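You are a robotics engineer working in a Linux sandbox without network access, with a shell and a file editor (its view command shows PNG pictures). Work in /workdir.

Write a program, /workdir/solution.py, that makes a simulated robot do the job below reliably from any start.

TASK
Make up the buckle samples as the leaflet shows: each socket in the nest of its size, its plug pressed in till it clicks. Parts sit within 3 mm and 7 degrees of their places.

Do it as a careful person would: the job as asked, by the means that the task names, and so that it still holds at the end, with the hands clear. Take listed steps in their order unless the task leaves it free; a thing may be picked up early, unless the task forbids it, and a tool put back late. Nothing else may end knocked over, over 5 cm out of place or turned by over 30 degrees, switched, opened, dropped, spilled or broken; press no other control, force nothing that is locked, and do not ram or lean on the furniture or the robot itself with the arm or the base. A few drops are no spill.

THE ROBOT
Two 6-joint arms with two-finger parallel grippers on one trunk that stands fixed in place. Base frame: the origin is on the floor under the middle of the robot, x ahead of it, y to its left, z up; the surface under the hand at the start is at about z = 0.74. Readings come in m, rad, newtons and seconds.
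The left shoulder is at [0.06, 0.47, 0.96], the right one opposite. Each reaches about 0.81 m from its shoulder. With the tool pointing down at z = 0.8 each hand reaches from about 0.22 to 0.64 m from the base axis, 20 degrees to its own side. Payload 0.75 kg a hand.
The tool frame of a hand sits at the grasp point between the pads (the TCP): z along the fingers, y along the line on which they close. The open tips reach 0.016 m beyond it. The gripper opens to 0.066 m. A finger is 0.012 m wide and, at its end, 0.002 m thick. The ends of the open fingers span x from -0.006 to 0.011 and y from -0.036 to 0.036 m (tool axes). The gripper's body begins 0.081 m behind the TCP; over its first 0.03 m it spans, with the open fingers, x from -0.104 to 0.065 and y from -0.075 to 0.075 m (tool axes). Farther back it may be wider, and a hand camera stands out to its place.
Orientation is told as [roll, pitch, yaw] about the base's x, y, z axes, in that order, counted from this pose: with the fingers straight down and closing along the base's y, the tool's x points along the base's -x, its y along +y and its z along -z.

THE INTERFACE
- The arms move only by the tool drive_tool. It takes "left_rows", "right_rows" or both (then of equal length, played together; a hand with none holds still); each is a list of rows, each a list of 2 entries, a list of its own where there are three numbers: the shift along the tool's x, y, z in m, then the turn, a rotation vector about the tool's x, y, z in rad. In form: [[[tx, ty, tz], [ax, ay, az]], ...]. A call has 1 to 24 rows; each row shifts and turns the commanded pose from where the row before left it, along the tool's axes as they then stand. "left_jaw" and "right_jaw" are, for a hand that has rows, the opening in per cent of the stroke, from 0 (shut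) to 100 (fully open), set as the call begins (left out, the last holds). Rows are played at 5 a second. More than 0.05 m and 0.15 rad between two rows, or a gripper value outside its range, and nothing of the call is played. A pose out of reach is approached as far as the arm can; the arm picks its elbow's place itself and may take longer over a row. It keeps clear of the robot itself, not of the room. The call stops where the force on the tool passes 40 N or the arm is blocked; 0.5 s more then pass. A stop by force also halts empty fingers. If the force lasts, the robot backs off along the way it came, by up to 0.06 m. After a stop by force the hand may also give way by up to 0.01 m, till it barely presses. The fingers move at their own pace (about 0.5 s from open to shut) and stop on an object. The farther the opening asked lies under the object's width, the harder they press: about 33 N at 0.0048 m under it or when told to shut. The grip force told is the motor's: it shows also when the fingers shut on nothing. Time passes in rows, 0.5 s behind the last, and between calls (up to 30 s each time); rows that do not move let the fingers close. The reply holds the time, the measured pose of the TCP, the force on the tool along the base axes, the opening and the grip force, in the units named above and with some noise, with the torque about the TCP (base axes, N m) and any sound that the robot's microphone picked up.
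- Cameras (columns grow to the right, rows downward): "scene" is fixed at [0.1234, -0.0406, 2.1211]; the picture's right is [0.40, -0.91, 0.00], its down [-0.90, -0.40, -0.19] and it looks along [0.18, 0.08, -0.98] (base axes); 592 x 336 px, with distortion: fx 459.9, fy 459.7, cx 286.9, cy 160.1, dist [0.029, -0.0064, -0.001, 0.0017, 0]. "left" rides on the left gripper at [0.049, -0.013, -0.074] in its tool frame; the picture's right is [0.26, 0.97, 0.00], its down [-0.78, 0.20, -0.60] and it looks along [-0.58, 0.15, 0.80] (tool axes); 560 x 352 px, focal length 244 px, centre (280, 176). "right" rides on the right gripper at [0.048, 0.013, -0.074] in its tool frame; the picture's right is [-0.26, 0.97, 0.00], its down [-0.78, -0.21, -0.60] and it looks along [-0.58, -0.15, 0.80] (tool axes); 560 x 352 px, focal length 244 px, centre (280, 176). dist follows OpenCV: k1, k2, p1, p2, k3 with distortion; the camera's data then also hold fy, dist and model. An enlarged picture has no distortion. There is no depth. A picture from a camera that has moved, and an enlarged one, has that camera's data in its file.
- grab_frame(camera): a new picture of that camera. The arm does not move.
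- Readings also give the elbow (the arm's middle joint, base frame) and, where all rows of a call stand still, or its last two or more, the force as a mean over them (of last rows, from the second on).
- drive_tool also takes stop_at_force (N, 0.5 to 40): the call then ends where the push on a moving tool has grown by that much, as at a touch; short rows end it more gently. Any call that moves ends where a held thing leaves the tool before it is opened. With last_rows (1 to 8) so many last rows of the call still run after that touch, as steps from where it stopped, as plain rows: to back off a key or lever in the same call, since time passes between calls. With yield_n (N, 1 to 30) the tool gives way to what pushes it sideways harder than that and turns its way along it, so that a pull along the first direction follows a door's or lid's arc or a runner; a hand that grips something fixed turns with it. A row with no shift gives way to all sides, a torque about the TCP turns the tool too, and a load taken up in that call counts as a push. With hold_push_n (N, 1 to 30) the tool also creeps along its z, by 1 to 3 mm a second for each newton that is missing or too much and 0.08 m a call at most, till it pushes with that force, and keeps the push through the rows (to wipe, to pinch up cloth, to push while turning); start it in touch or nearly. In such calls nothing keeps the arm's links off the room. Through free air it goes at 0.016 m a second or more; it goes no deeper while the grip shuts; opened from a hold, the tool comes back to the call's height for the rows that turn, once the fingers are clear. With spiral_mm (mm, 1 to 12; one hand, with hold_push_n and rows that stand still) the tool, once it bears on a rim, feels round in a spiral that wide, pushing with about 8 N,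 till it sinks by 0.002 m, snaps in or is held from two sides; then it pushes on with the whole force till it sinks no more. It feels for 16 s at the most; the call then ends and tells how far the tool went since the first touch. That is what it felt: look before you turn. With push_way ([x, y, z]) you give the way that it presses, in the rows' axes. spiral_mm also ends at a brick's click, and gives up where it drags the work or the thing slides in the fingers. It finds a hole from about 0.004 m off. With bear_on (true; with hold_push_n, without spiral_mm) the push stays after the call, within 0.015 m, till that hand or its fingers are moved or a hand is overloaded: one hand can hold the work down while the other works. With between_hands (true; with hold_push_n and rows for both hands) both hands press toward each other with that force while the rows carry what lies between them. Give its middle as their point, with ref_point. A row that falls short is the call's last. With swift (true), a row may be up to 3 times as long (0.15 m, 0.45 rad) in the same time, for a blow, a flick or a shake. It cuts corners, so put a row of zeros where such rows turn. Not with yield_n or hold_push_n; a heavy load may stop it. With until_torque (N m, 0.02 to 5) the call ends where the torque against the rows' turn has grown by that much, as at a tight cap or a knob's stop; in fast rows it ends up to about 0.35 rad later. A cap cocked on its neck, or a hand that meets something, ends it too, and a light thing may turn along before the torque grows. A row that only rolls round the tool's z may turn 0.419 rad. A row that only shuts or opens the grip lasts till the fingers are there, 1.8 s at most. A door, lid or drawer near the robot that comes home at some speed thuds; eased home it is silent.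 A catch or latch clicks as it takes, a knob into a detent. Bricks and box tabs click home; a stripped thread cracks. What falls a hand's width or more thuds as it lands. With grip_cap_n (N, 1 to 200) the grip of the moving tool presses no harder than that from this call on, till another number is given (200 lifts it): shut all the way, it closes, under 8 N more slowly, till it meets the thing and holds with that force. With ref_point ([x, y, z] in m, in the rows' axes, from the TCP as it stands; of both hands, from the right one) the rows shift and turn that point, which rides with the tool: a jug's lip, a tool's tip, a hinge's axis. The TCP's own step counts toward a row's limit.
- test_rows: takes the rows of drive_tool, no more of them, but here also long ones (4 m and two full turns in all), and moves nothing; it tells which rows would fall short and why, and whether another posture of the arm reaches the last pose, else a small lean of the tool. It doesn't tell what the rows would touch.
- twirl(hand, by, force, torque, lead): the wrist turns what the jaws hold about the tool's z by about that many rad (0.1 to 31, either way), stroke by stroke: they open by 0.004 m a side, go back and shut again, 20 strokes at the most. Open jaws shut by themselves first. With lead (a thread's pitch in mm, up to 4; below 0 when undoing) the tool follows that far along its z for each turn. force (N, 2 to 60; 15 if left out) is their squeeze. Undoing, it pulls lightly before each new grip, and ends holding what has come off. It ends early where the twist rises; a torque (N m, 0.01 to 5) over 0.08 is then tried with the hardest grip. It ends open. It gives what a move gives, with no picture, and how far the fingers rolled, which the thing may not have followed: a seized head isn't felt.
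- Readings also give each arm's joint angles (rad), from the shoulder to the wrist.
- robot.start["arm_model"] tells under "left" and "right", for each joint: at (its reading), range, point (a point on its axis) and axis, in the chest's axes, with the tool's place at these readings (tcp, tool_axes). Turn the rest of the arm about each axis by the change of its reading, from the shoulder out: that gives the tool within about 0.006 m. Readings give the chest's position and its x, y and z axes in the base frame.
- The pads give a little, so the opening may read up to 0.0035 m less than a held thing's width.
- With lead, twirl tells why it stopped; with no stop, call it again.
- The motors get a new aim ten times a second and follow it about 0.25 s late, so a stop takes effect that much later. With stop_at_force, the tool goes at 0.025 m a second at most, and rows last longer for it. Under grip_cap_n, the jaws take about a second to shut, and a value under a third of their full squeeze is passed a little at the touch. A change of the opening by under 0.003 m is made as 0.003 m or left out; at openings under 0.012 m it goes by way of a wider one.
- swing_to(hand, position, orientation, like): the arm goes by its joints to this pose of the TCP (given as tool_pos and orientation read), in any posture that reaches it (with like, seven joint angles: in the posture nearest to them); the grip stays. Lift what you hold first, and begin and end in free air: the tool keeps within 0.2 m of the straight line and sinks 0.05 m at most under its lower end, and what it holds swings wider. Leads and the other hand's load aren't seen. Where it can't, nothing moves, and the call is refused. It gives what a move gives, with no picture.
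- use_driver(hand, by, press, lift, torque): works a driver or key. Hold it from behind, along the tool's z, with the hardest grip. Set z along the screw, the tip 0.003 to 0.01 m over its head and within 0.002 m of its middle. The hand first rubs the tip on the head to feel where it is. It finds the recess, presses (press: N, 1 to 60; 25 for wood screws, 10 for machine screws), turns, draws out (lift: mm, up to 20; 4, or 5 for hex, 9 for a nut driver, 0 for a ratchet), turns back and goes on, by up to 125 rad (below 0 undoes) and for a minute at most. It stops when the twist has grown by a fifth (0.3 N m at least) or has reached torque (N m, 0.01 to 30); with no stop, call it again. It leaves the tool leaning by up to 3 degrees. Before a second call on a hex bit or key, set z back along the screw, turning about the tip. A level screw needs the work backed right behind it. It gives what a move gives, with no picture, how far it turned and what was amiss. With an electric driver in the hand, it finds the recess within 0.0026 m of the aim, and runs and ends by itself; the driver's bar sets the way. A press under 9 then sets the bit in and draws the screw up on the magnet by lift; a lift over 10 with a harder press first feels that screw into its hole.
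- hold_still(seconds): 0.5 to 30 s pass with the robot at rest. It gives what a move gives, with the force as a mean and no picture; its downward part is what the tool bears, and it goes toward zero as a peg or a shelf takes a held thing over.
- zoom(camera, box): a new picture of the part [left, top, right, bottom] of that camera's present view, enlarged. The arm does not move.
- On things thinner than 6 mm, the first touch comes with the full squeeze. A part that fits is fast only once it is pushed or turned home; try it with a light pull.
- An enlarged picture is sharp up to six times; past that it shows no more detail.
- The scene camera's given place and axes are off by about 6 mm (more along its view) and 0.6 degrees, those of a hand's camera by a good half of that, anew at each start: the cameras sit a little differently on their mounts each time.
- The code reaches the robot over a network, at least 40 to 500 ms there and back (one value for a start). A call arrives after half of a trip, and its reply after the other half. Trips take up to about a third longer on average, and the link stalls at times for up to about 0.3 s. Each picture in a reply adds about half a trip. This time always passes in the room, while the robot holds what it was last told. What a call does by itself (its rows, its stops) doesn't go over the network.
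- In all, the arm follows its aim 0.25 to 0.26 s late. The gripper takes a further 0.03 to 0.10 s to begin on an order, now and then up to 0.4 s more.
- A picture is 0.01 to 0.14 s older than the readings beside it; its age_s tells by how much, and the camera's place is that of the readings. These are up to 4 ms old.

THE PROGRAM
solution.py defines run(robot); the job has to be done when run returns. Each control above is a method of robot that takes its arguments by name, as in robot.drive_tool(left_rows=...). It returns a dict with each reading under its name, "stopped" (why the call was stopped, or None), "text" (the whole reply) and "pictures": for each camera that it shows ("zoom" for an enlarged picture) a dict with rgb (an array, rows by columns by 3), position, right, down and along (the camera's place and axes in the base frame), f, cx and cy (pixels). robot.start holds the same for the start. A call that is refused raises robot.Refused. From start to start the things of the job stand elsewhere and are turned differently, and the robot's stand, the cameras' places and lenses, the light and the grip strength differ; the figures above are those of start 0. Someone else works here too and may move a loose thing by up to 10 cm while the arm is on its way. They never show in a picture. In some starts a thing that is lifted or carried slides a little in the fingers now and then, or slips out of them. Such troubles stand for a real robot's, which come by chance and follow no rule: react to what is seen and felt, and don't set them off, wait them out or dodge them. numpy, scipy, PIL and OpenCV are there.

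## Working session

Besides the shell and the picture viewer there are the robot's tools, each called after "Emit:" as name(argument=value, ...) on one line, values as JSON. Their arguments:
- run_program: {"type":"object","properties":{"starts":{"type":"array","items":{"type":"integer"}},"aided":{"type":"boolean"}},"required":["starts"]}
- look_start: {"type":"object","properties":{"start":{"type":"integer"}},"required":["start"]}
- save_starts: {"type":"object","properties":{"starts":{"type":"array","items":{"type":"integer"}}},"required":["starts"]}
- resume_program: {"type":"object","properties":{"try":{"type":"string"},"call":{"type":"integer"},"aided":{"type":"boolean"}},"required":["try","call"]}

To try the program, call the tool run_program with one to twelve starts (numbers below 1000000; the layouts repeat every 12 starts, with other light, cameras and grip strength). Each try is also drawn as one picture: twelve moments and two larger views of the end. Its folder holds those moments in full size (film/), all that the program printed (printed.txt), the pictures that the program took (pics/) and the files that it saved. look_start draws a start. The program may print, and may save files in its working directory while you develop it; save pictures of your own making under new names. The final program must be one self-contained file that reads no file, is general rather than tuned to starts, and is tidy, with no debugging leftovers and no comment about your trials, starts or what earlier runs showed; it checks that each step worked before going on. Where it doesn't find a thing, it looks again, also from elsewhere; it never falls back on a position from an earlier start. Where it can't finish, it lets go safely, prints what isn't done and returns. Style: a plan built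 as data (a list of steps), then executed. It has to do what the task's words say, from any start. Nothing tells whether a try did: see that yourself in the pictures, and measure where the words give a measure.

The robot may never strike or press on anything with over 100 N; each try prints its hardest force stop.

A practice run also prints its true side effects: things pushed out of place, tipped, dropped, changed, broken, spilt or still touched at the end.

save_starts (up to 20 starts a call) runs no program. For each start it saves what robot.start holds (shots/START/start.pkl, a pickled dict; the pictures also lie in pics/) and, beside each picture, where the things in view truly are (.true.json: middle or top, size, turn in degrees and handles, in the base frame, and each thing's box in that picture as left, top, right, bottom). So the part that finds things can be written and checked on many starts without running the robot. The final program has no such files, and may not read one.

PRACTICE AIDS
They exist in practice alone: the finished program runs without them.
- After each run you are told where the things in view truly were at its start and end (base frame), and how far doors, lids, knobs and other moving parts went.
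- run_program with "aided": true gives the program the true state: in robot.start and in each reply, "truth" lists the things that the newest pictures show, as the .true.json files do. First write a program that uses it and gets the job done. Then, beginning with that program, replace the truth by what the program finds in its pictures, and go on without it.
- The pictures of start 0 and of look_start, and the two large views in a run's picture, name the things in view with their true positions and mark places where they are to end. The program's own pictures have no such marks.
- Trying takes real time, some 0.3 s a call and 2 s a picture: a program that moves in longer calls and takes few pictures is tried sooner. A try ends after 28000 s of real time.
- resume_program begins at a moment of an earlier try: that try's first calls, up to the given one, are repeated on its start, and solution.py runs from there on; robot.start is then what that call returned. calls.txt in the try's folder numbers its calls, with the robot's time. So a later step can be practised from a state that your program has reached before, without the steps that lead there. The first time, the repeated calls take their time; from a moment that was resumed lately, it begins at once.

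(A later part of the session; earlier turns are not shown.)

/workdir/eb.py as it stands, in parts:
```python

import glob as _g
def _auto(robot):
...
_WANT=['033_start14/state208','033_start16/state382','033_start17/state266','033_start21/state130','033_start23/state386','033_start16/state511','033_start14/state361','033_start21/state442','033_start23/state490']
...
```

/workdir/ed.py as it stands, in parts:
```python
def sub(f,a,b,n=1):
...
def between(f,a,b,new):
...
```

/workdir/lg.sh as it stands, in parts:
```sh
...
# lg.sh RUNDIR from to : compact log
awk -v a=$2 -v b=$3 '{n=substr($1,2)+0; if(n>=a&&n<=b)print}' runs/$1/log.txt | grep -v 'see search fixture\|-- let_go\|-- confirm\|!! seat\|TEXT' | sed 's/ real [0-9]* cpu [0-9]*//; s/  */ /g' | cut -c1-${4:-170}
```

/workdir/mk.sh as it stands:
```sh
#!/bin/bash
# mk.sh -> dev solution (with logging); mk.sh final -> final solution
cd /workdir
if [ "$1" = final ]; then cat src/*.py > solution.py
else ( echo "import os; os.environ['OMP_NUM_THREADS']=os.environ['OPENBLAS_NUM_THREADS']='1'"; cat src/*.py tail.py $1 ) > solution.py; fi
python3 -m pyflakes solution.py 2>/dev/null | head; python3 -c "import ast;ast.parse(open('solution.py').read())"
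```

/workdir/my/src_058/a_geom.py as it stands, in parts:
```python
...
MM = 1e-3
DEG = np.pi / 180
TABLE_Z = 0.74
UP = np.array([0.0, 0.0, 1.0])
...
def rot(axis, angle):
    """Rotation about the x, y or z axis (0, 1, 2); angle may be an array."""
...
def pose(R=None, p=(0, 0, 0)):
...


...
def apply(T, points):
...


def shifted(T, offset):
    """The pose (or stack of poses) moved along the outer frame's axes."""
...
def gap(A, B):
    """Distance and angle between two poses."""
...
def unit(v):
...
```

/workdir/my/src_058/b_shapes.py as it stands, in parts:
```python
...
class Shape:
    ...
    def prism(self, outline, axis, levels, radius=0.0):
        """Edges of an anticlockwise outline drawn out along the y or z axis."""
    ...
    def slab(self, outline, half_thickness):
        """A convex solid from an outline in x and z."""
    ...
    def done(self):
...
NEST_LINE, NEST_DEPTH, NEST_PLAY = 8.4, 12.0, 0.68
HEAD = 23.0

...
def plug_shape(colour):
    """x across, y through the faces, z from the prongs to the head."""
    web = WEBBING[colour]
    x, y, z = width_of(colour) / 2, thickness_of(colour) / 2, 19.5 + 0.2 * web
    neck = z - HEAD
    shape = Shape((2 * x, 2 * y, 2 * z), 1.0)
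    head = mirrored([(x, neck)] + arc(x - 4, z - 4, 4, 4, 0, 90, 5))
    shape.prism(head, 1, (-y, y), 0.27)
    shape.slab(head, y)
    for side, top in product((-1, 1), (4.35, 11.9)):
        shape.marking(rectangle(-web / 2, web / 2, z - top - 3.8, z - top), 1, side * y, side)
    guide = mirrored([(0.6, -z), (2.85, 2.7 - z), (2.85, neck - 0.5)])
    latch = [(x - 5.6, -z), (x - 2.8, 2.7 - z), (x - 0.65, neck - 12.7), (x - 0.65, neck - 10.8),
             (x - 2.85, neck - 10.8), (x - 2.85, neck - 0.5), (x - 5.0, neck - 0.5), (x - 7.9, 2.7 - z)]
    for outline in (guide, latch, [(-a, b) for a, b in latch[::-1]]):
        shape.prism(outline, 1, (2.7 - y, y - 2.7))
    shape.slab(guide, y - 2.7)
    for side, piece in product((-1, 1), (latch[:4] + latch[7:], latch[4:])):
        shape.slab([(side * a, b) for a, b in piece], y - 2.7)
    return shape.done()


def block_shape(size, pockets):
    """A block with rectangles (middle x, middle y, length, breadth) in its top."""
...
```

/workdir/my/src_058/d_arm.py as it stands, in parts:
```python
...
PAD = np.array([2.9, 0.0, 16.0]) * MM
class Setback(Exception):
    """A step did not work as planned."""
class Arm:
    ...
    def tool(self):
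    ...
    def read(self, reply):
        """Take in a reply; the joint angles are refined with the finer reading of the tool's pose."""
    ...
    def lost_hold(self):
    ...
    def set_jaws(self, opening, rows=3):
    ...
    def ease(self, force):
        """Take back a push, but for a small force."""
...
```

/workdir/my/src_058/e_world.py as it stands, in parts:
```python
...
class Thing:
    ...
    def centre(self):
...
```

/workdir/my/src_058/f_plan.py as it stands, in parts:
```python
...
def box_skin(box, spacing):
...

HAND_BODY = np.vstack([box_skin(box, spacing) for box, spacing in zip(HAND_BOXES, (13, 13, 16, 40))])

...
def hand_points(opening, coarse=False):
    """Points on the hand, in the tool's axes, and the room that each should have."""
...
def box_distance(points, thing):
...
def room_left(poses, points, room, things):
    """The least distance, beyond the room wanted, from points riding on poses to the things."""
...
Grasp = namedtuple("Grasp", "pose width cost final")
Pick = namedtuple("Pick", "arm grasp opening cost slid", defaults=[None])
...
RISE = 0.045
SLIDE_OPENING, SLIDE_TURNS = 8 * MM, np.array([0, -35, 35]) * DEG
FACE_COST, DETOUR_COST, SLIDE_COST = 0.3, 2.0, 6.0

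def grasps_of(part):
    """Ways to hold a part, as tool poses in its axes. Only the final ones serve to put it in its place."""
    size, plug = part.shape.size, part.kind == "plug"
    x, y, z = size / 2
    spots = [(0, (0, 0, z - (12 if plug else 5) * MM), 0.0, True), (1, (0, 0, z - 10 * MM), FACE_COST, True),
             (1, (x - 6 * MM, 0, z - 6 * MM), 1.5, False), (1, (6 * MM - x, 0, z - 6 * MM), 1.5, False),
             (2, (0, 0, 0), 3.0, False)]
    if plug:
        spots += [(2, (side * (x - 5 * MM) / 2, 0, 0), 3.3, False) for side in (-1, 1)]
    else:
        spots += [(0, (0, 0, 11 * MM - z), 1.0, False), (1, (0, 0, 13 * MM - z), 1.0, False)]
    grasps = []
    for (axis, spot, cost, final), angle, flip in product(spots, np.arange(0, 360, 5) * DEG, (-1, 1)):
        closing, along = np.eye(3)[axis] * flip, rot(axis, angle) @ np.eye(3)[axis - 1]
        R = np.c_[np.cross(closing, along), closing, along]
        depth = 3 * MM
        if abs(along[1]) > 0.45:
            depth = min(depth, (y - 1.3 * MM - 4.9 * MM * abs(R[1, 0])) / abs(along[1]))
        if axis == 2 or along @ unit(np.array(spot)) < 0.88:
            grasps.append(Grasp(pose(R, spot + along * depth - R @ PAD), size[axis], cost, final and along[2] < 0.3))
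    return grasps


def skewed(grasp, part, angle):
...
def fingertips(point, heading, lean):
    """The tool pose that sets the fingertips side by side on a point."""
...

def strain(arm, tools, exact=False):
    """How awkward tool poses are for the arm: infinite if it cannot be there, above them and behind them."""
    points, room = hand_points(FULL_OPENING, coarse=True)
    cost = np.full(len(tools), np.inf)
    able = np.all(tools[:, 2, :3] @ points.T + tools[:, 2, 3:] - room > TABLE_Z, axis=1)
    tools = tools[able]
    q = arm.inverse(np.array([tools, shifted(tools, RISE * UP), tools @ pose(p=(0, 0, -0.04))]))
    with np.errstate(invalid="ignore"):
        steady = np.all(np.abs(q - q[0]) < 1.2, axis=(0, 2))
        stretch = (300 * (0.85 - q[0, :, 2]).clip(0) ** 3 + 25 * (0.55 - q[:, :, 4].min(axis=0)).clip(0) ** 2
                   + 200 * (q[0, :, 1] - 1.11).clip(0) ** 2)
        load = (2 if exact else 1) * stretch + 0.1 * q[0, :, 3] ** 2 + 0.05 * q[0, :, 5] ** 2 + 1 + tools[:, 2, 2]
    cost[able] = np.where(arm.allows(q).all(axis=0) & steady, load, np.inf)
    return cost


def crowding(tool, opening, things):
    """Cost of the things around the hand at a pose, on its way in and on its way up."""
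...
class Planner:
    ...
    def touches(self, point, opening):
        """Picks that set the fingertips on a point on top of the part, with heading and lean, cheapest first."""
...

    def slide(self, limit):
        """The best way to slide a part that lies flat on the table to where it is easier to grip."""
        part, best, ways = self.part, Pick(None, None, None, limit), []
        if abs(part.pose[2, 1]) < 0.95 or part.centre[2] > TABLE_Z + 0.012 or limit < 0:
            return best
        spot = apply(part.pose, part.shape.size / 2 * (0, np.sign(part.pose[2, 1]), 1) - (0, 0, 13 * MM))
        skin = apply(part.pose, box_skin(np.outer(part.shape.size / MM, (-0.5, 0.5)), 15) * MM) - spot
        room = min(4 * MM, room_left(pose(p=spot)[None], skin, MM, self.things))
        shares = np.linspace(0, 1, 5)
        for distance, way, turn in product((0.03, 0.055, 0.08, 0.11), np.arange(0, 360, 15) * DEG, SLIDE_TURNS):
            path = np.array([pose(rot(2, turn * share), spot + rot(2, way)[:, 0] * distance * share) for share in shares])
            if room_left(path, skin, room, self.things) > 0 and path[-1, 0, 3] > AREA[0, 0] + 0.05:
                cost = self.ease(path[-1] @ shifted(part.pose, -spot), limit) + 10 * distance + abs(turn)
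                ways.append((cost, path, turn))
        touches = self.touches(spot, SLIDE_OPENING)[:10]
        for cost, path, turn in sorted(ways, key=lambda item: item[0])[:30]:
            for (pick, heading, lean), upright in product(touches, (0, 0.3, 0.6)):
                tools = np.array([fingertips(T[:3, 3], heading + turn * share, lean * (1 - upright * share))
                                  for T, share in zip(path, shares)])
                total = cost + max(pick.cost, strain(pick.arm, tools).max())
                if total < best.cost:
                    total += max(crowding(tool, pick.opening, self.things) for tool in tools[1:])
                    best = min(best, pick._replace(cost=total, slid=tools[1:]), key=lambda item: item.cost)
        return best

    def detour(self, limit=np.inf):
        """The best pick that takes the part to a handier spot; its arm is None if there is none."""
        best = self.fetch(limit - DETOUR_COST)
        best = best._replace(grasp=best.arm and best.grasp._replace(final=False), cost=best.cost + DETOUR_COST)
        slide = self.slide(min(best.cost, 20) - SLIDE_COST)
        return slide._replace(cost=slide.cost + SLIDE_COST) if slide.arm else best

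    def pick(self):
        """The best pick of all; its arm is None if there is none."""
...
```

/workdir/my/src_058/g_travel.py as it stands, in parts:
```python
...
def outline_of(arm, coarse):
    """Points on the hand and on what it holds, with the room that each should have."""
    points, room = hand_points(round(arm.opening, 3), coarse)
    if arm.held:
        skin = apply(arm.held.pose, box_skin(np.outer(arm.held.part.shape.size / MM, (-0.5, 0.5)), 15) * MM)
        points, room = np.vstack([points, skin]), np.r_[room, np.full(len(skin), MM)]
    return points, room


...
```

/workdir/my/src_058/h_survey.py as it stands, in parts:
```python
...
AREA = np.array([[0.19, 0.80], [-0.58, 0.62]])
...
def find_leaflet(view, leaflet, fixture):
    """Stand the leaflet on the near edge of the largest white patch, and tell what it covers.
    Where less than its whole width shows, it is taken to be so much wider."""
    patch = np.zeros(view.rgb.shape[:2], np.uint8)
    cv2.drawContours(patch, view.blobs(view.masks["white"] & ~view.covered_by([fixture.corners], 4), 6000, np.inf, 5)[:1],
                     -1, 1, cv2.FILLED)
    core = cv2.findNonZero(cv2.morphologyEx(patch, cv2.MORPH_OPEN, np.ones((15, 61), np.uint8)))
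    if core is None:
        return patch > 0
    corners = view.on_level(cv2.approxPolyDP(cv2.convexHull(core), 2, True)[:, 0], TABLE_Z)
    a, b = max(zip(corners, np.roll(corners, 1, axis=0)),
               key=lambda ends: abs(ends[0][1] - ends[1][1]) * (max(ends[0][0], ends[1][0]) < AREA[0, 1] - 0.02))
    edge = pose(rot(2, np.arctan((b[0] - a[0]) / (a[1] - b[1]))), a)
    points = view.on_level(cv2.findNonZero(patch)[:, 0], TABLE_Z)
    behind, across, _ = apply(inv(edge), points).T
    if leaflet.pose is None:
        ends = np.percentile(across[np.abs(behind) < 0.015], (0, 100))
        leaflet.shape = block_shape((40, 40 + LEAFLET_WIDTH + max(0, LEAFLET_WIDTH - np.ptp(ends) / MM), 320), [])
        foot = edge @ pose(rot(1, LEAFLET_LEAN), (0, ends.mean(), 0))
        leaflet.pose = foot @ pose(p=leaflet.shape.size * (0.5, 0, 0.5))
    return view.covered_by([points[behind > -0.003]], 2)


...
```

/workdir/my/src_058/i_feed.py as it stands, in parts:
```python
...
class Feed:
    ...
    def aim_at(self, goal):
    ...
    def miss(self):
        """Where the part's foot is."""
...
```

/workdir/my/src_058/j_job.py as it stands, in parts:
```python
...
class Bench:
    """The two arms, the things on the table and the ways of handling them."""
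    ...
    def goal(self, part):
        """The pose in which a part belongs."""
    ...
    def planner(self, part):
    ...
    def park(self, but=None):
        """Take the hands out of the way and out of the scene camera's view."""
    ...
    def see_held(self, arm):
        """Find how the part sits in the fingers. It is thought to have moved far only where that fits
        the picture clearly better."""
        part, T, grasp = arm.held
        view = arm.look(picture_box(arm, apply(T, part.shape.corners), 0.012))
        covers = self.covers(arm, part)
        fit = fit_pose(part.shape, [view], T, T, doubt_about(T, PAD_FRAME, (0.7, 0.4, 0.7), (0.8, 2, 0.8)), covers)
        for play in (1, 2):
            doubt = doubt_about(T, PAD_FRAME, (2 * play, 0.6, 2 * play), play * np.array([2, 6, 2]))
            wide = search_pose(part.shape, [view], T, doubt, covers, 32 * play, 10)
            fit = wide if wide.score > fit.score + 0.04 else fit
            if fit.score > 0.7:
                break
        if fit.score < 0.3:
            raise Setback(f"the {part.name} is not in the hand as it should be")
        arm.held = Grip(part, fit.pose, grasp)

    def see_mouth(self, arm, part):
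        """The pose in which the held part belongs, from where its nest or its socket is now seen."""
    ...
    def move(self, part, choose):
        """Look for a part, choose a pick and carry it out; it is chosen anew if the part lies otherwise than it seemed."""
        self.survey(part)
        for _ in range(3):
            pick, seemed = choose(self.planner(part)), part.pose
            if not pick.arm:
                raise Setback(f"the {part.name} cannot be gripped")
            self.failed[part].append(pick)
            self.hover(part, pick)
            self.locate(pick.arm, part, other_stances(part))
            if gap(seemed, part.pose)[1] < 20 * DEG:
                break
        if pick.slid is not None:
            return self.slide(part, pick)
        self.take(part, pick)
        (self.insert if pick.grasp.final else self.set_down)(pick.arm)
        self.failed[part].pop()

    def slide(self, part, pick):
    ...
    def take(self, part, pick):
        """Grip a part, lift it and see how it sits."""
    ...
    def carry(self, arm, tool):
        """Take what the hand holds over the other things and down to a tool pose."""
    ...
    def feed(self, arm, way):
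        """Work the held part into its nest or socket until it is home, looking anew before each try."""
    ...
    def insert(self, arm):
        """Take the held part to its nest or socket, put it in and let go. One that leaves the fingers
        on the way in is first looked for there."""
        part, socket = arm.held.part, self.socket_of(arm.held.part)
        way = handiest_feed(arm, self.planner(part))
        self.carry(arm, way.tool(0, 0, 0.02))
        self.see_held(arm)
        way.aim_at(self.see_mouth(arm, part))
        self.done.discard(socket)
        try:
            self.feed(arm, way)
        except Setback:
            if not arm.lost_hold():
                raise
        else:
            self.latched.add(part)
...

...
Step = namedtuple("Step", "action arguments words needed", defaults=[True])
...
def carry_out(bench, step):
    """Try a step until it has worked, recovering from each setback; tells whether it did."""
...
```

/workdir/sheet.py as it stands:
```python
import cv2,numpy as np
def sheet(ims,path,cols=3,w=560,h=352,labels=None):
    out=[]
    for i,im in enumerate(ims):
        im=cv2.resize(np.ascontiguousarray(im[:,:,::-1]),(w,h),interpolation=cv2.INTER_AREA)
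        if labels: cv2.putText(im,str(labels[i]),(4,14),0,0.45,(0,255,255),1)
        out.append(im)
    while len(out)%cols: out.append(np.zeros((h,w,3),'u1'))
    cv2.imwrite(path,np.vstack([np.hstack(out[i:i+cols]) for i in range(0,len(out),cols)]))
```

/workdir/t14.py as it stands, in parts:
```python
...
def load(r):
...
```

```bash
cd /workdir && cat ld.py | head -30; cat ed.py; ls runs/065_start37/state* runs/065_start45/state* runs/065_start39/state* | tr '\n' ' '; cat p1.py | head -20
```

```text
from dev import *
def load_pics(folder,first=0,last=10**9):
    out=[]
    for f in sorted(glob.glob(folder+'/pics/*_zoom.json')):
        n=int(os.path.basename(f)[:3])
        if first<=n<=last:
            d=json.load(open(f)); d['rgb']=cv2.imread(f[:-4]+'png')[:,:,::-1].copy(); d['n']=n; out.append(d)
    return out
def first_tiles(folder):
    P=load_pics(folder,0,30); out=[P[0]]
    for p in P[1:]:
        if p['position']!=P[0]['position'] or p['f']==P[0]['f']: break
        out.append(p)
    return out
PAL={'red':(255,0,0),'wood':(200,140,60),'green':(0,200,0),'blue':(0,0,255),'black':(0,0,0),'white':(255,255,255)}
def maskpic(v):
    im=np.full(v.rgb.shape,110,np.uint8)
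    for k,m in v.masks.items(): im[m]=PAL[k]
    return im
def sub(f,a,b,n=1):
    f='/workdir/'+(f if '.' in f else [x for x in __import__('glob').glob('src/*.py',root_dir='/workdir') if x[4]==f][0])
    s=open(f).read(); assert a in s,(f,a); assert n==0 or s.count(a)==1,('many',a); open(f,'w').write(s.replace(a,b))
def between(f,a,b,new):
    f='/workdir/'+(f if '.' in f else [x for x in __import__('glob').glob('src/*.py',root_dir='/workdir') if x[4]==f][0])
    s=open(f).read(); i=s.index(a); j=s.index(b,i+1) if b else len(s); open(f,'w').write(s[:i]+new+s[j:])
runs/065_start37/state112.pkl runs/065_start37/state134.pkl runs/065_start37/state140.pkl runs/065_start37/state160.pkl runs/065_start37/state168.pkl runs/065_start37/state188.pkl runs/065_start37/state210.pkl runs/065_start37/state230.pkl runs/065_start37/state239.pkl runs/065_start37/state260.pkl runs/065_start37/state280.pkl runs/065_start37/state300.pkl runs/065_start37/state319.pkl runs/065_start37/state327.pkl runs/065_start37/state351.pkl runs/065_start37/state376.pkl runs/065_start37/state400.pkl runs/065_start37/state421.pkl runs/065_start37/state43.pkl runs/065_start37/state446.pkl runs/065_start37/state452.pkl runs/065_start37/state461.pkl runs/065_start37/state468.pkl runs/065_start37/state475.pkl runs/065_start37/state482.pkl runs/065_start37/state60.pkl runs/065_start37/state76.pkl runs/065_start37/state93.pkl runs/065_start39/state107.pkl runs/065_start39/state129.pkl runs/065_start39/state137.pkl runs/065_start39/state158.pkl runs/065_start39/state181.pkl runs/065_start39/state204.pkl runs/065_start39/state222.pkl runs/065_start39/state244.pkl runs/065_start39/state265.pkl runs/065_start39/state273.pkl runs/065_start39/state295.pkl runs/065_start39/state315.pkl runs/065_start39/state337.pkl runs/065_start39/state356.pkl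 runs/065_start39/state380.pkl runs/065_start39/state386.pkl runs/065_start39/state413.pkl runs/065_start39/state423.pkl runs/065_start39/state431.pkl runs/065_start39/state439.pkl runs/065_start39/state46.pkl runs/065_start39/state67.pkl runs/065_start39/state85.pkl runs/065_start45/state100.pkl runs/065_start45/state108.pkl runs/065_start45/state128.pkl runs/065_start45/state156.pkl runs/065_start45/state177.pkl runs/065_start45/state183.pkl runs/065_start45/state193.pkl runs/065_start45/state200.pkl runs/065_start45/state207.pkl runs/065_start45/state214.pkl runs/065_start45/state42.pkl runs/065_start45/state59.pkl runs/065_start45/state79.pkl from x import *
import sys,types
for st in map(int,sys.argv[1:]):
    D=pickle.load(open(f'runs/005_start{st}/data.pkl','rb')); rb=types.SimpleNamespace(start=pickle.load(open(f'shots/{st}/start.pkl','rb')))
    P=from_truth(D['truth']); F=fixture_at(Y0.get(st,0)); fu=furniture(st); arms=[Arm(rb,h) for h in HANDS]
    things=list(P.values())+[F]+fu; t0=time.time(); start={n:p.pose for n,p in P.items()}
    for c,k in product(WEBBING,('socket','plug')):
        part=P[c+' '+k]; g=goal_of(F.pose,part); pl=Planner(arms,part,g,things); p=pl.pick()
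        if p.cost>6.5: print(st,c,k,tell(pl,p))
        if p.cost>7:
            now={n:q.pose for n,q in P.items()}
            for n,q in P.items(): q.pose=start[n]
            pl=Planner(arms,part,g,things); print('     early:',tell(pl,pl.pick()))
            for n,q in P.items(): q.pose=now[n]
        part.pose=g
    print(st,'time %.0f'%(time.time()-t0))
```

```bash
cd /workdir && cat dev.py | head -12; nproc; cat > cov.py <<'EOF'
import os; os.environ['OMP_NUM_THREADS']=os.environ['OPENBLAS_NUM_THREADS']='1'
from dev import *
import types,sys,time,multiprocessing as mp
def bench(folder,call):
    s=pickle.load(open(f'runs/{folder}/state{call}.pkl','rb')); r=types.SimpleNamespace(start=pickle.load(open(f'runs/{folder}/start.pkl','rb')),Refused=Exception)
    b=Bench(r)
    for t in [b.fixture,b.leaflet,*b.holders,*b.parts.values()]: t.pose,t.doubt=s['things'][t.name]
    for k,v in s['sets'].items(): setattr(b,k,{b.parts[n] for n in v})
    for x,d in zip(b.arms,s['arms']): x.offsets,x.command,x.mount=d['offsets'],d['command'],d['mount']; x.read(d['reply'])
    b.leaflet.shape=block_shape(s['leaf'],[]); return b
SRC=[(f'058_start{n}',) for n in range(200,212)]
def case(i):
    rng=np.random.default_rng(i)
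    folder=SRC[i%12][0]; call=min(int(re.findall(r'state(\d+)',f)[0]) for f in glob.glob(f'runs/{folder}/state*.pkl'))
    b=bench(folder,call); names=list(b.parts); k=int(rng.choice([1,1,1,3,3,3,2,4,5,7,9])); part=b.parts[names[k]]
    for n in names[:k]: b.parts[n].pose=b.goal(b.parts[n])
    others=[t for t in b.things if t is not part and t.kind!='leaflet']
    for _ in range(500):
        p=np.array([rng.uniform(0.58,0.72),rng.uniform(-0.22,0.22),TABLE_Z+part.shape.size[1]/2])
        T=pose(rot(2,rng.uniform(0,6.28))@rot(0,np.pi/2),p)
        skin=apply(T,box_skin(np.outer(part.shape.size/MM,(-.5,.5)),8)*MM)
        far=min(np.linalg.norm((p-a.shoulder)[:2]) for a in b.arms)
        if min(box_distance(skin,t).min() for t in others+[b.leaflet])>0.006 and 0.66<far<0.755: break
    part.pose=T; return b,part,far
def one(i):
    b,part,far=case(i); t=time.time(); p=b.planner(part).pick()
    return i,part.name,part.centre.round(3).tolist(),round(far,3),('none' if not p.arm else 'slide' if p.slid is not None else 'final' if p.grasp.final else 'fetch'),round(p.cost,1),round(time.time()-t,1)
if __name__=='__main__':
    import re
    R=mp.Pool(os.cpu_count()).map(one,range(int(sys.argv[1])),1); pickle.dump(R,open('my/cov.pkl','wb'))
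    for lo in (0.66,0.68,0.70,0.72,0.74):
        r=[x for x in R if lo<=x[3]<lo+0.02]; print(lo,len(r),{k:sum(x[4]==k for x in r) for k in('final','fetch','slide','none')},'t max',max(x[6] for x in r))
    for x in R:
        if x[4]=='none' and x[3]<0.735: print(x)
EOF
sed -i 's/^import types,sys/import re,types,sys/' cov.py; time python3 cov.py 96
```

```text
import os; os.environ['OMP_NUM_THREADS']='1'; os.environ['OPENBLAS_NUM_THREADS']='1'
import glob,pickle,json
for _f in sorted(glob.glob('/workdir/src/*.py')): exec(compile(open(_f).read(),_f,'exec'))
from sheet import sheet
np.set_printoptions(precision=3,suppress=True,linewidth=170)
def overlay(view,items,covers=(),k=1):
    im=cv2.resize(view.rgb,None,fx=k,fy=k,interpolation=cv2.INTER_CUBIC)
    for i,(shape,T) in enumerate(items):
        ids=visible_edges(shape,T,view,covers,MM)
        for p in view.project(apply(T,shape.points[ids]))[0]:
            cv2.circle(im,tuple(int(v) for v in np.round(((p+0.5)*k-0.5)*8)),6,[(255,255,0),(255,0,255),(0,255,0),(0,255,255)][i%4],-1,cv2.LINE_8,3)
    return im
2
0.66 20 {'final': 2, 'fetch': 5, 'slide': 13, 'none': 0} t max 3.4
0.68 22 {'final': 0, 'fetch': 3, 'slide': 17, 'none': 2} t max 3.3
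0.7 23 {'final': 2, 'fetch': 2, 'slide': 9, 'none': 10} t max 3.0
0.72 24 {'final': 0, 'fetch': 1, 'slide': 7, 'none': 16} t max 2.8
0.74 7 {'final': 0, 'fetch': 0, 'slide': 0, 'none': 7} t max 1.8
(4, 'blue socket', [0.665, 0.09, 0.746], np.float64(0.715), 'none', inf, 2.4)
(11, 'white plug', [0.65, 0.045, 0.745], np.float64(0.727), 'none', inf, 1.8)
(15, 'black plug', [0.628, -0.019, 0.747], np.float64(0.726), 'none', inf, 1.4)
(20, 'green plug', [0.621, -0.024, 0.746], np.float64(0.717), 'none', inf, 1.5)
(21, 'red plug', [0.665, 0.092, 0.746], np.float64(0.713), 'none', inf, 1.8)
(26, 'green plug', [0.651, -0.07, 0.746], np.float64(0.714), 'none', inf, 1.7)
(28, 'blue socket', [0.605, 0.009, 0.746], np.float64(0.714), 'none', inf, 2.1)
(32, 'green plug', [0.624, 0.019, 0.746], np.float64(0.723), 'none', inf, 2.4)
(35, 'white plug', [0.694, -0.148, 0.745], np.float64(0.711), 'none', inf, 2.8)
(50, 'blue plug', [0.613, 0.065, 0.746], np.float64(0.686), 'none', inf, 1.9)
(52, 'black plug', [0.649, -0.04, 0.747], np.float64(0.729), 'none', inf, 1.7)
(56, 'red plug', [0.63, 0.039, 0.746], np.float64(0.715), 'none', inf, 1.7)
(58, 'red plug', [0.698, -0.158, 0.746], np.float64(0.711), 'none', inf, 0.7)
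(59, 'blue plug', [0.696, -0.169, 0.746], np.float64(0.704), 'none', inf, 1.4)
(65, 'white plug', [0.631, 0.024, 0.745], np.float64(0.724), 'none', inf, 1.7)
(68, 'red plug', [0.639, 0.032, 0.746], np.float64(0.726), 'none', inf, 1.8)
(76, 'red socket', [0.605, -0.015, 0.746], np.float64(0.71), 'none', inf, 1.5)
(79, 'white plug', [0.652, 0.052, 0.745], np.float64(0.724), 'none', inf, 1.3)
(80, 'green plug', [0.621, 0.055, 0.746], np.float64(0.698), 'none', inf, 2.3)
(82, 'blue socket', [0.7, -0.124, 0.746], np.float64(0.727), 'none', inf, 1.3)
(89, 'green plug', [0.688, 0.102, 0.746], np.float64(0.728), 'none', inf, 1.5)
real	1m38.701s
user	3m14.295s
sys	0m0.210s
```

```bash
cd /workdir && cat > cov2.py <<'EOF'
from cov import *
def diag(i):
    b,part,far=case(i); pl=b.planner(part); x,y,z=part.shape.size/2; s=np.sign(part.pose[2,1]); out=[]
    for sp in [(0,z-13*MM),(0,z-5*MM),(x-6*MM,z-8*MM),(6*MM-x,z-8*MM),(0,z-21*MM),(0,8*MM-z),(x-6*MM,8*MM-z),(6*MM-x,8*MM-z)]:
        t=pl.touches(apply(part.pose,(sp[0],s*y,sp[1])),SLIDE_OPENING); out.append('%4.1f'%t[0][0].cost if t else ' -  ')
    return '%2d %-12s %.3f '%(i,part.name,far)+' '.join(out)
R=pickle.load(open('my/cov.pkl','rb'))
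for l in mp.Pool(2).map(diag,[x[0] for x in R if x[4]=='none' and x[3]<0.745],1): print(l)
EOF
python3 cov2.py
```

```text
 4 blue socket  0.715  -    -    -    -    2.6  1.2  2.9  0.7
11 white plug   0.727  -    -    -    -    4.2  1.9  2.8  0.9
15 black plug   0.726  -    -    -    -    -    -    -    -  
20 green plug   0.717  -    -    -    -    -    1.8  -    0.3
21 red plug     0.713  -    -    -    -    -    1.0  0.7  -  
26 green plug   0.714  -    -    -    -    -    -    -    -  
27 white plug   0.735  -    -    -    -    4.8  2.8  3.9  1.7
28 blue socket  0.714  2.9  3.1  -    -    3.0  -    1.4  -  
32 green plug   0.723  -    -    -    -    -    -    -    -  
34 white plug   0.740  -    -    -    -    -    3.6  2.6  -  
35 white plug   0.711  -    -    -    -    -    -    -    -  
49 white plug   0.736  -    -    3.2  -    -    -    3.3  -  
50 blue plug    0.686  -    -    -    -    1.6  0.2  0.2  0.4
52 black plug   0.729  -    -    1.7  -    -    -    -    -  
56 red plug     0.715  -    -    -    -    5.1  1.0  1.0  1.6
58 red plug     0.711  -    -    -    -    -    -    -    -  
59 blue plug    0.704  -    -    -    -    -    -    -    4.4
61 red plug     0.742  -    -    -    -    -    -    -    -  
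65 white plug   0.724  -    -    -    -    -    2.1  -    1.1
68 red plug     0.726  3.6  0.9  1.6  -    -    -    -    -  
70 blue socket  0.735  -    -    -    2.2  -    -    -    -  
76 red socket   0.710  2.5  2.5  1.2  -    1.8  -    1.1  -  
79 white plug   0.724  -    -    -    -    -    -    -    2.0
80 green plug   0.698  -    -    -    -    -    -    -    -  
82 blue socket  0.727  -    -    -    -    -    -    -    -  
85 blue socket  0.741  -    -    -    -    -    4.6  2.2  -  
86 black plug   0.735  -    -    -    -    -    1.2  0.7  1.7
87 red socket   0.735  -    -    -    -    -    -    -    -  
89 green plug   0.728  -    -    -    3.2  4.3  1.5  4.1  0.5
91 blue plug    0.739  -    -    -    -    -    -    -    -  
95 red plug     0.738  -    -    -    -    -    -    -    2.6
```

```bash
cd /workdir && grep -B12 -A12 '!! seat.*get round' runs/065_start36/log.txt | sed 's/ real [0-9]* cpu [0-9]*//; s/  */ /g' | cut -c1-170; n=$(grep '!! seat.*get round' runs/065_start36/log.txt | cut -d' ' -f1 | tr -d c); awk -v n=$n '{k=substr($1,2)+0; if(k>n-10&&k<=n)print}' runs/065_start36/trace.txt
```

```text
c482 v155 see search fixture 0.83 391 [-0.1 -0.2 0.2 | -0.0 0.0 0.0]
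c483 v156 see search green plug 0.90 338 [0.4 -0.2 -0.4 | -0.1 -0.0 -0.0]
c483 -- seat black socket
c491 v157 stock t2.0 missing [] eye [0.04 0.14 1.73]
c491 PICK black socket right F skew30 op+12 [35 hi q 1.13 0.70 -0.46 0.85 -2.30] fetch c10.3 t0.0 at [ 0.6 -0.057 0.766] up 2
c494 v158 see search black socket 0.88 556 [-23.2 1.3 -1.0 | 0.0 0.0 -5.8]
c494 -- take
c496 v159 see search black socket 0.79 526 [0.4 0.0 0.1 | 0.0 -0.1 -0.0]
c498 home_in [0.8 -0.2 0.1 | -0.0 -0.0 0.2]
c503 home_in [3.6 -0.4 -3.4 | 0.2 0.3 0.3]
c503 !! take Setback the right hand did not get round the black socket
c503 !! move Setback the right hand did not get round the black socket
c503 !! seat Setback the right hand did not get round the black socket
c503 -- recover
c503 -- let_go
c504 jaws 43.8 -> 43.7, 0 N
c505 -- seat black socket
c514 v160 stock t2.1 missing [] eye [0.04 0.14 1.73]
c514 PICK black socket right F skew30 op+12 [35 hi q 1.13 0.70 -0.46 0.85 -2.30] fetch c11.3 t0.0 at [ 0.601 -0.057 0.766] up 2
c517 v161 see search black socket 0.87 561 [-21.9 0.7 -0.6 | -0.0 0.0 -5.8]
c517 -- take
c519 v162 see search black socket 0.80 534 [-0.1 -0.0 -0.0 | 0.0 -0.1 -0.0]
c521 home_in [-0.1 0.3 0.3 | 0.0 0.1 0.0]
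c526 home_in [0.6 1.1 -1.0 | -0.2 -0.1 -0.1]
c527 TRUE black socket [ 0.616 -0.083 0.766] -179.0 tilt 1
c495 r 7 q 0.710 1.127 0.648 -0.459 0.939 -2.271 p 0.620 -0.083 0.809 F -14 -11 2 w 35.8
c497 r 4 q 0.700 1.168 0.588 -0.442 0.951 -2.293 p 0.626 -0.085 0.802 F -14 -12 3 w 35.8
c498 r 2 q 0.698 1.180 0.559 -0.438 0.967 -2.297 p 0.627 -0.084 0.803 F -14 -12 2 w 35.8
c499 r 4 q 0.693 1.230 0.490 -0.428 0.979 -2.318 p 0.632 -0.084 0.793 F -14 -10 3 w 35.8
c500 r 2 q 0.691 1.232 0.499 -0.428 0.962 -2.318 p 0.633 -0.084 0.790 F -3 -2 0 w 35.8
c501 r 2 q 0.691 1.234 0.478 -0.426 0.972 -2.321 p 0.635 -0.083 0.796 F 5 5 0 w 35.8
c502 r 2 q 0.691 1.234 0.476 -0.435 0.983 -2.321 p 0.635 -0.085 0.796 F -11 -11 2 w 35.8
c503 r 2 q 0.691 1.234 0.468 -0.426 0.990 -2.321 p 0.635 -0.084 0.798 F -13 -11 2 w 35.8
```

```bash
cd /workdir && python3 - <<'EOF'
from ed import *
# grasp penalty where the camera looks along the part
sub('f','''        if axis == 2 or along @ unit(np.array(spot)) < 0.88:
            grasps.append(Grasp(pose(R, spot + along * depth - R @ PAD), size[axis], cost, final and along[2] < 0.3))
''','''        if axis == 2 or along @ unit(np.array(spot)) < 0.88:
            hold = pose(R, spot + along * depth - R @ PAD)
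            end_on = np.exp(-np.sum((apply(hold, HAND_EYE)[:2] / 0.025) ** 2))
            grasps.append(Grasp(hold, size[axis], cost + final * END_ON_COST * end_on, final and along[2] < 0.3))
''')
sub('f','''FACE_COST, DETOUR_COST, SLIDE_COST = 0.3, 2.0, 6.0''','''HAND_EYE = np.array([48.5, 0.0, -74.0]) * MM
FACE_COST, END_ON_COST, DETOUR_COST, SLIDE_COST = 0.3, 1.5, 2.0, 6.0''')
sub('f','''    """Ways to hold a part, as tool poses in its axes. Only the final ones serve to put it in its place."""''',
'''    """Ways to hold a part, as tool poses in its axes. Only the final ones serve to put it in its place;
    they cost more where the camera would see the part end on, which hides its tilt."""''')
between('f','    def slide(self, limit):','    def detour(','''    def remoteness(self, T):
        return min(np.linalg.norm((T[:3, 3] - arm.shoulder)[:2]) for arm in self.arms)

    def slide_by(self, spot, touches, limit):
        """The best way to draw the part, by a spot on it, to where it is easier to grip or at least nearer."""
        part, best, ways = self.part, Pick(None, None, None, limit), []
        skin = apply(part.pose, skin_of(part)) - spot
        room = min(4 * MM, room_left(pose(p=spot)[None], skin, MM, self.things))
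        shares = np.linspace(0, 1, 5)
        for distance, way, turn in product(SLIDE_LENGTHS, np.arange(0, 360, 15) * DEG, SLIDE_TURNS):
            shift = rot(2, way)[:, 0] * distance
            path = np.array([pose(rot(2, turn * share), spot + shift * share) for share in shares])
            if room_left(path, skin, room, self.things) > 0 and path[-1, 0, 3] > AREA[0, 0] + 0.05:
                end = path[-1] @ shifted(part.pose, -spot)
                gain = self.remoteness(part.pose) - self.remoteness(end)
                cost = self.ease(end, min(limit, 9 - 25 * gain) if gain > 0.012 else limit)
                ways.append((cost + 10 * distance + abs(turn), path, turn))
        for cost, path, turn in sorted(ways, key=lambda item: item[0])[:30]:
            for (pick, heading, lean), upright in product(touches[:10], (0, 0.3, 0.6)):
                tools = np.array([fingertips(T[:3, 3], heading + turn * share, lean * (1 - upright * share))
                                  for T, share in zip(path, shares)])
                total = cost + max(pick.cost, strain(pick.arm, tools).max())
                if total < best.cost:
                    total += max(crowding(tool, pick.opening, self.things) for tool in tools[1:])
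                    best = min(best, pick._replace(cost=total, slid=tools[1:]), key=lambda item: item.cost)
        return best

    def slide(self, limit):
        """The best way to slide a part that lies flat on the table, by the first spot on it that serves."""
        if abs(self.part.pose[2, 1]) > 0.95 and self.part.centre[2] < TABLE_Z + 0.012 and limit > 0:
            for spot, opening, extra in slide_spots(self.part):
                touches = self.touches(spot, opening)
                if touches and touches[0][0].cost + extra < limit:
                    pick = self.slide_by(spot, touches, limit - extra)
                    if pick.arm:
                        return pick._replace(cost=pick.cost + extra)
        return Pick(None, None, None, limit)

''')
sub('f','''SLIDE_OPENING, SLIDE_TURNS = 8 * MM, np.array([0, -35, 35]) * DEG''','''SLIDE_LENGTHS, SLIDE_TURNS = (0.03, 0.055, 0.08, 0.11), np.array([0, -35, 35]) * DEG''')
sub('f','''def strain(arm, tools''','''def slide_spots(part):
    """Where to press on a part that lies flat, best first, with the opening of the fingers and a cost."""
    x, y, z = part.shape.size / 2 / MM
    low = y - PRONG_STEP * (part.kind == "plug")
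    spots = [((0, y, z - 13), 8, 0.0), ((0, y, z - 6), 8, 0.3), ((x - 6, y, z - 8), 0, 0.6), ((6 - x, y, z - 8), 0, 0.6),
             ((0, low, 8 - z), 0, 1.0), ((x - 5, low, 8 - z), 0, 1.5), ((5 - x, low, 8 - z), 0, 1.5)]
    upper = np.array([1, np.sign(part.pose[2, 1]), 1]) * MM
    return [(apply(part.pose, upper * spot), opening * MM, cost) for spot, opening, cost in spots]


def strain(arm, tools''')
sub('f','''HAND_BODY = np.vstack(''','''def skin_of(part):
    return box_skin(np.outer(part.shape.size / MM, (-0.5, 0.5)), 15) * MM


HAND_BODY = np.vstack(''')
sub('g','''apply(arm.held.pose, box_skin(np.outer(arm.held.part.shape.size / MM, (-0.5, 0.5)), 15) * MM)''','''apply(arm.held.pose, skin_of(arm.held.part))''')
sub('b','HEAD = 23.0','HEAD, PRONG_STEP = 23.0, 2.7')
sub('b','''        shape.prism(outline, 1, (2.7 - y, y - 2.7))
    shape.slab(guide, y - 2.7)''','''        shape.prism(outline, 1, (PRONG_STEP - y, y - PRONG_STEP))
    shape.slab(guide, y - PRONG_STEP)''')
sub('b','for a, b in piece], y - 2.7)','for a, b in piece], y - PRONG_STEP)')
sub('h','''    a, b = max(zip(corners, np.roll(corners, 1, axis=0)),
               key=lambda ends: abs(ends[0][1] - ends[1][1]) * (max(ends[0][0], ends[1][0]) < AREA[0, 1] - 0.02))
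    edge = pose(rot(2, np.arctan((b[0] - a[0]) / (a[1] - b[1]))), a)
''','''    sides = [sorted(ends, key=lambda end: -end[1]) for ends in zip(corners, np.roll(corners, 1, axis=0))]
    a, b = max(sides, key=lambda ends: (ends[0][1] - ends[1][1]) * (max(ends[0][0], ends[1][0]) < AREA[0, 1] - 0.02))
    edge = pose(rot(2, np.arctan2(b[0] - a[0], a[1] - b[1])), a)
''')
sub('j','''        if fit.score < 0.3:
            raise Setback(f"the {part.name} is not in the hand''','''        if fit.score < 0.3:
            arm.set_jaws(0)
            raise Setback(f"the {part.name} is not in the hand''')
sub('j','''            if gap(seemed, part.pose)[1] < 20 * DEG:
                break
''','''            if np.all(np.less(gap(seemed, part.pose), (12 * MM, 20 * DEG))):
                break
            self.failed[part].pop()
''')
sub('j','''        self.take(part, pick)
        (self.insert if pick.grasp.final else self.set_down)(pick.arm)
        self.failed[part].pop()
''','''        self.take(part, pick)
        (self.insert if pick.grasp.final else self.set_down)(pick.arm)
        self.failed[part].pop()
''')
sub('j','''        self.carry(arm, way.tool(0, 0, 0.02))
        self.see_held(arm)
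        way.aim_at(self.see_mouth(arm, part))
        self.done.discard(socket)
        try:
            self.feed(arm, way)
        except Setback:
            if not arm.lost_hold():
                raise
''','''        try:
            self.carry(arm, way.tool(0, 0, 0.02))
            self.see_held(arm)
            way.aim_at(self.see_mouth(arm, part))
            self.done.discard(socket)
            self.feed(arm, way)
        except Setback:
            if not arm.lost_hold() or np.linalg.norm(way.miss()[:2]) > 0.025:
                raise
''')
sub('j','''One that leaves the fingers
        on the way in is first looked for there."""''','''One that leaves the fingers
        over that place is first looked for there."""''')
EOF
sed -n '/def move/,/def slide/p' src/j_job.py; time python3 cov.py 96
```

```text
    def move(self, part, choose):
        """Look for a part, choose a pick and carry it out; it is chosen anew if the part lies otherwise than it seemed."""
        self.survey(part)
        for _ in range(3):
            pick, seemed = choose(self.planner(part)), part.pose
            if not pick.arm:
                raise Setback(f"the {part.name} cannot be gripped")
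            self.failed[part].append(pick)
            self.hover(part, pick)
            self.locate(pick.arm, part, other_stances(part))
            if np.all(np.less(gap(seemed, part.pose), (12 * MM, 20 * DEG))):
                break
            self.failed[part].pop()
        if pick.slid is not None:
            return self.slide(part, pick)
        self.take(part, pick)
        (self.insert if pick.grasp.final else self.set_down)(pick.arm)
        self.failed[part].pop()

    def slide(self, part, pick):
0.66 20 {'final': 2, 'fetch': 4, 'slide': 14, 'none': 0} t max 3.9
0.68 22 {'final': 0, 'fetch': 3, 'slide': 18, 'none': 1} t max 5.3
0.7 23 {'final': 2, 'fetch': 2, 'slide': 15, 'none': 4} t max 7.9
0.72 24 {'final': 0, 'fetch': 0, 'slide': 18, 'none': 6} t max 3.0
0.74 7 {'final': 0, 'fetch': 0, 'slide': 4, 'none': 3} t max 2.0
(15, 'black plug', [0.628, -0.019, 0.747], np.float64(0.726), 'none', inf, 0.8)
(26, 'green plug', [0.651, -0.07, 0.746], np.float64(0.714), 'none', inf, 1.0)
(28, 'blue socket', [0.605, 0.009, 0.746], np.float64(0.714), 'none', inf, 7.9)
(32, 'green plug', [0.624, 0.019, 0.746], np.float64(0.723), 'none', inf, 1.1)
(35, 'white plug', [0.694, -0.148, 0.745], np.float64(0.711), 'none', inf, 0.9)
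(58, 'red plug', [0.698, -0.158, 0.746], np.float64(0.711), 'none', inf, 0.9)
(80, 'green plug', [0.621, 0.055, 0.746], np.float64(0.698), 'none', inf, 1.3)
(82, 'blue socket', [0.7, -0.124, 0.746], np.float64(0.727), 'none', inf, 0.7)
real	1m41.554s
user	3m20.098s
sys	0m0.192s
```

```bash
cd /workdir && python3 - <<'EOF'
from ed import *
sub('j','''            self.failed[part].pop()
        if pick.slid''','''            self.failed[part].pop()
        else:
            raise Setback(f"the {part.name} lies otherwise at every look")
        if pick.slid''')
EOF
cat > e22.py <<'EOF'
_WANT[:]=['065_start37/state452','065_start45/state183','065_start39/state386']
def run(robot):
    b=_auto(robot)
    name=next(n for n,p in b.parts.items() if p not in b.done)
    print(name,carry_out(b,Step('seat',(name,),'x')))
    b.park()
EOF
./mk.sh "eb.py e22.py"
```

```text
(no output)
```

Emit:
resume_program(try="065_start37", call=452, aided=true)

```text
start 37: the program ran to its end; ended at 764 s after 44 calls; force stops 0; side effects: none; picture: runs/066_start37/film.png
truly, at the start (base frame, m): white buckle socket middle [0.572, 0.309, 0.76], turned 37.0 degrees; red buckle socket middle [0.651, -0.044, 0.761], turned -126.0 degrees; blue buckle socket middle [0.417, 0.047, 0.762], turned 42.0 degrees; green buckle socket middle [0.371, 0.083, 0.764], turned -86.0 degrees; black buckle socket middle [0.632, 0.269, 0.766], turned 72.0 degrees; white buckle plug middle [0.396, -0.315, 0.745], turned 134.0 degrees; red buckle plug middle [0.477, -0.071, 0.746], turned -5.0 degrees; blue buckle plug middle [0.677, -0.281, 0.778], turned -86.0 degrees; green buckle plug middle [0.533, -0.29, 0.777], turned -86.0 degrees; black buckle plug middle [0.629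, -0.284, 0.774], turned -86.0 degrees; socket holder middle [0.551, 0.195, 0.748], turned -90.0 degrees
truly, at the end (base frame, m): white buckle socket middle [0.542, 0.081, 0.77], turned 90.0 degrees; red buckle socket middle [0.542, 0.029, 0.771], turned -90.0 degrees; blue buckle socket middle [0.542, -0.029, 0.772], turned 90.0 degrees; green buckle socket middle [0.371, 0.083, 0.764], turned -86.0 degrees; black buckle socket middle [0.632, 0.269, 0.766], turned 72.0 degrees; white buckle plug middle [0.542, 0.081, 0.79], turned 90.0 degrees; red buckle plug middle [0.542, 0.029, 0.791], turned 90.0 degrees; blue buckle plug middle [0.637, -0.008, 0.746], turned 91.0 degrees; green buckle plug middle [0.533, -0.29, 0.777], turned -86.0 degrees; black buckle plug middle [0.629, -0.284, 0.774], turned -86.0 degrees
/workdir/runs/065_start37/state452.pkl 0.038
Setback at x: the blue plug cannot be gripped.
Setback at x: the blue plug cannot be gripped.
Setback at x: the blue plug cannot be gripped.
Setback at x: the blue plug cannot be gripped.
Setback at x: the blue plug cannot be gripped.
Setback at x: the blue plug cannot be gripped.
blue plug False
```

Emit:
resume_program(try="065_start45", call=183, aided=true)

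```text
start 45: the program ran to its end; ended at 351 s after 45 calls; force stops 0; side effects: none; picture: runs/067_start45/film.png
truly, at the start (base frame, m): white buckle socket middle [0.476, 0.266, 0.76], turned 179.0 degrees; red buckle socket middle [0.597, 0.3, 0.761], turned 127.0 degrees; blue buckle socket middle [0.358, 0.261, 0.762], turned 176.0 degrees; green buckle socket middle [0.408, 0.143, 0.764], turned -155.0 degrees; black buckle socket middle [0.593, 0.098, 0.766], turned -87.0 degrees; white buckle plug middle [0.45, -0.174, 0.745], turned -60.0 degrees; red buckle plug middle [0.432, -0.094, 0.746], turned -103.0 degrees; blue buckle plug middle [0.641, -0.369, 0.778], turned -119.0 degrees; green buckle plug middle [0.515, -0.3, 0.777], turned -119.0 degrees; black buckle plug middle [0.599, -0.346, 0.774], turned -119.0 degrees; socket holder middle [0.551, 0.195, 0.748], turned -90.0 degrees; plug holder middle [0.557, -0.323, 0.758], turned -119.0 degrees
truly, at the end (base frame, m): white buckle socket middle [0.542, 0.081, 0.77], turned -90.0 degrees; red buckle socket middle [0.637, 0.032, 0.746], turned 60.0 degrees; blue buckle socket middle [0.358, 0.261, 0.762], turned 176.0 degrees; green buckle socket middle [0.408, 0.143, 0.764], turned -155.0 degrees; black buckle socket middle [0.593, 0.098, 0.766], turned -87.0 degrees; white buckle plug middle [0.542, 0.081, 0.79], turned 89.0 degrees; red buckle plug middle [0.432, -0.094, 0.746], turned -103.0 degrees; blue buckle plug middle [0.641, -0.369, 0.778], turned -119.0 degrees; green buckle plug middle [0.515, -0.3, 0.777], turned -119.0 degrees; black buckle plug middle [0.599, -0.346, 0.774], turned -119.0 degrees
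/workdir/runs/065_start45/state183.pkl 0.014
Setback at x: the red socket cannot be gripped.
Setback at x: the red socket cannot be gripped.
Setback at x: the red socket cannot be gripped.
Setback at x: the red socket cannot be gripped.
Setback at x: the red socket cannot be gripped.
Setback at x: the red socket cannot be gripped.
red socket False
```

```bash
cd /workdir && cat > cov3.py <<'EOF'
from cov import *
def why(b,part):
    pl=b.planner(part); print(part.name,part.centre,[x.offsets.round(3)[:3] for x in b.arms])
    angles=np.array(list(product(range(0,360,10),range(-60,61,5))))*DEG
    for spot,op,_ in slide_spots(part):
        tools=np.array([fingertips(spot,*a) for a in angles]); out=[]
        for arm in b.arms:
            c=strain(arm,tools); ids=np.flatnonzero(np.isfinite(c)); best=None
            for k in ids:
                poses=np.array([tools[k]@pose(p=(0,0,-x)) for x in (0,.02,.04)]+[shifted(tools[k],RISE*UP/2)])
                r=min((room_left(poses,*hand_points(round(op,3)),[t]),t.name) for t in pl.things)
                if best is None or r>best[0]: best=(r,(angles[k]/DEG).round(),round(c[k],1))
            out.append('%s %.3f n%d %s'%(arm.hand[0],np.linalg.norm((spot-arm.shoulder)[:2]),len(ids),best and ('%.1f %s'%(best[0][0]*1e3,best[0][1]),best[1].tolist(),float(best[2]))))
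        print('  ',' | '.join(out))
if __name__=='__main__':
    for f,c,n in (('065_start37',468,'blue plug'),('065_start45',200,'red socket')):
        b=bench(f,c); why(b,b.parts[n])
    for i in (35,58,80): b,p,_=case(i); why(b,p)
EOF
python3 cov3.py
```

```text
blue plug [ 0.644 -0.006  0.746] [array([ 0.005, -0.004,  0.007]), array([-0.   ,  0.001, -0.002])]
   l 0.744 n0 None | r 0.736 n5 ('-9.0 blue socket', [50.0, -50.0], 4.4)
   l 0.738 n3 ('-10.8 white plug', [320.0, -50.0], 5.6) | r 0.730 n10 ('-7.3 blue socket', [50.0, -50.0], 3.4)
   l 0.750 n0 None | r 0.723 n16 ('-0.3 blue socket', [50.0, -45.0], 2.2)
   l 0.730 n8 ('-9.6 red plug', [330.0, -50.0], 3.6) | r 0.741 n2 ('-14.7 fixture', [50.0, -55.0], 5.4)
   l 0.767 n0 None | r 0.760 n0 None
   l 0.777 n0 None | r 0.751 n0 None
   l 0.757 n0 None | r 0.770 n0 None
red socket [0.636 0.028 0.746] [array([-0.017, -0.001,  0.001]), array([-0.002, -0.002,  0.006])]
   l 0.718 n22 ('-6.1 black socket', [130.0, 40.0], 2.9) | r 0.759 n0 None
   l 0.711 n29 ('-7.7 white plug', [170.0, 45.0], 2.7) | r 0.757 n0 None
   l 0.714 n26 ('-1.8 white plug', [160.0, 40.0], 3.5) | r 0.746 n0 None
   l 0.712 n30 ('-8.1 white plug', [310.0, -40.0], 1.7) | r 0.768 n0 None
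   l 0.739 n3 ('-11.2 black socket', [320.0, -50.0], 5.7) | r 0.765 n0 None
   l 0.740 n1 ('-15.2 fixture', [330.0, -55.0], 5.7) | r 0.754 n0 None
   l 0.737 n4 ('-11.2 black socket', [310.0, -55.0], 4.2) | r 0.777 n0 None
white plug [ 0.694 -0.148  0.745] [array([-0.028, -0.001,  0.011]), array([-0.015,  0.003, -0.006])]
   l 0.892 n0 None | r 0.705 n39 ('-8.1 plug holder', [190.0, 35.0], 4.0)
   l 0.896 n0 None | r 0.701 n44 ('-6.1 black plug', [0.0, -40.0], 2.1)
   l 0.902 n0 None | r 0.710 n30 ('-7.3 black plug', [10.0, -40.0], 1.6)
   l 0.888 n0 None | r 0.695 n53 ('-1.0 blue plug', [200.0, 30.0], 3.6)
   l 0.876 n0 None | r 0.720 n16 ('-6.6 blue plug', [30.0, -40.0], 3.9)
   l 0.885 n0 None | r 0.728 n9 ('-10.1 blue plug', [10.0, -55.0], 2.8)
   l 0.868 n0 None | r 0.712 n23 ('-5.9 plug holder', [30.0, -40.0], 1.2)
red plug [ 0.698 -0.158  0.746] [array([-0.011,  0.013, -0.012]), array([ 0.029,  0.005, -0.001])]
   l 0.901 n0 None | r 0.722 n19 ('-12.0 black plug', [30.0, -45.0], 2.3)
   l 0.904 n0 None | r 0.729 n12 ('-11.9 black plug', [30.0, -45.0], 3.6)
   l 0.893 n0 None | r 0.728 n11 ('-11.9 black plug', [20.0, -45.0], 3.4)
   l 0.913 n0 None | r 0.726 n14 ('-11.4 plug holder', [40.0, -45.0], 4.0)
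   l 0.889 n0 None | r 0.694 n45 ('-8.7 blue plug', [200.0, 30.0], 3.5)
   l 0.877 n0 None | r 0.696 n44 ('-8.3 black plug', [0.0, -40.0], 1.2)
   l 0.900 n0 None | r 0.693 n48 ('-8.3 blue plug', [200.0, 30.0], 2.6)
green plug [0.621 0.055 0.746] [array([-0.014,  0.003, -0.001]), array([ 0.028,  0.009, -0.008])]
   l 0.706 n40 ('-5.3 red plug', [170.0, 40.0], 3.2) | r 0.781 n0 None
   l 0.711 n32 ('-8.6 white plug', [140.0, 40.0], 1.2) | r 0.787 n0 None
   l 0.695 n54 ('-2.8 red plug', [180.0, 40.0], 4.0) | r 0.793 n0 None
   l 0.724 n17 ('-10.2 red plug', [300.0, -55.0], 2.3) | r 0.778 n0 None
   l 0.687 n58 ('-5.0 red plug', [120.0, 30.0], 4.3) | r 0.751 n0 None
   l 0.671 n84 ('-2.4 white plug', [110.0, 30.0], 1.7) | r 0.759 n0 None
   l 0.703 n35 ('-9.5 blue plug', [160.0, 35.0], 4.0) | r 0.743 n1 ('-15.1 fixture', [50.0, -55.0], 6.5)
```

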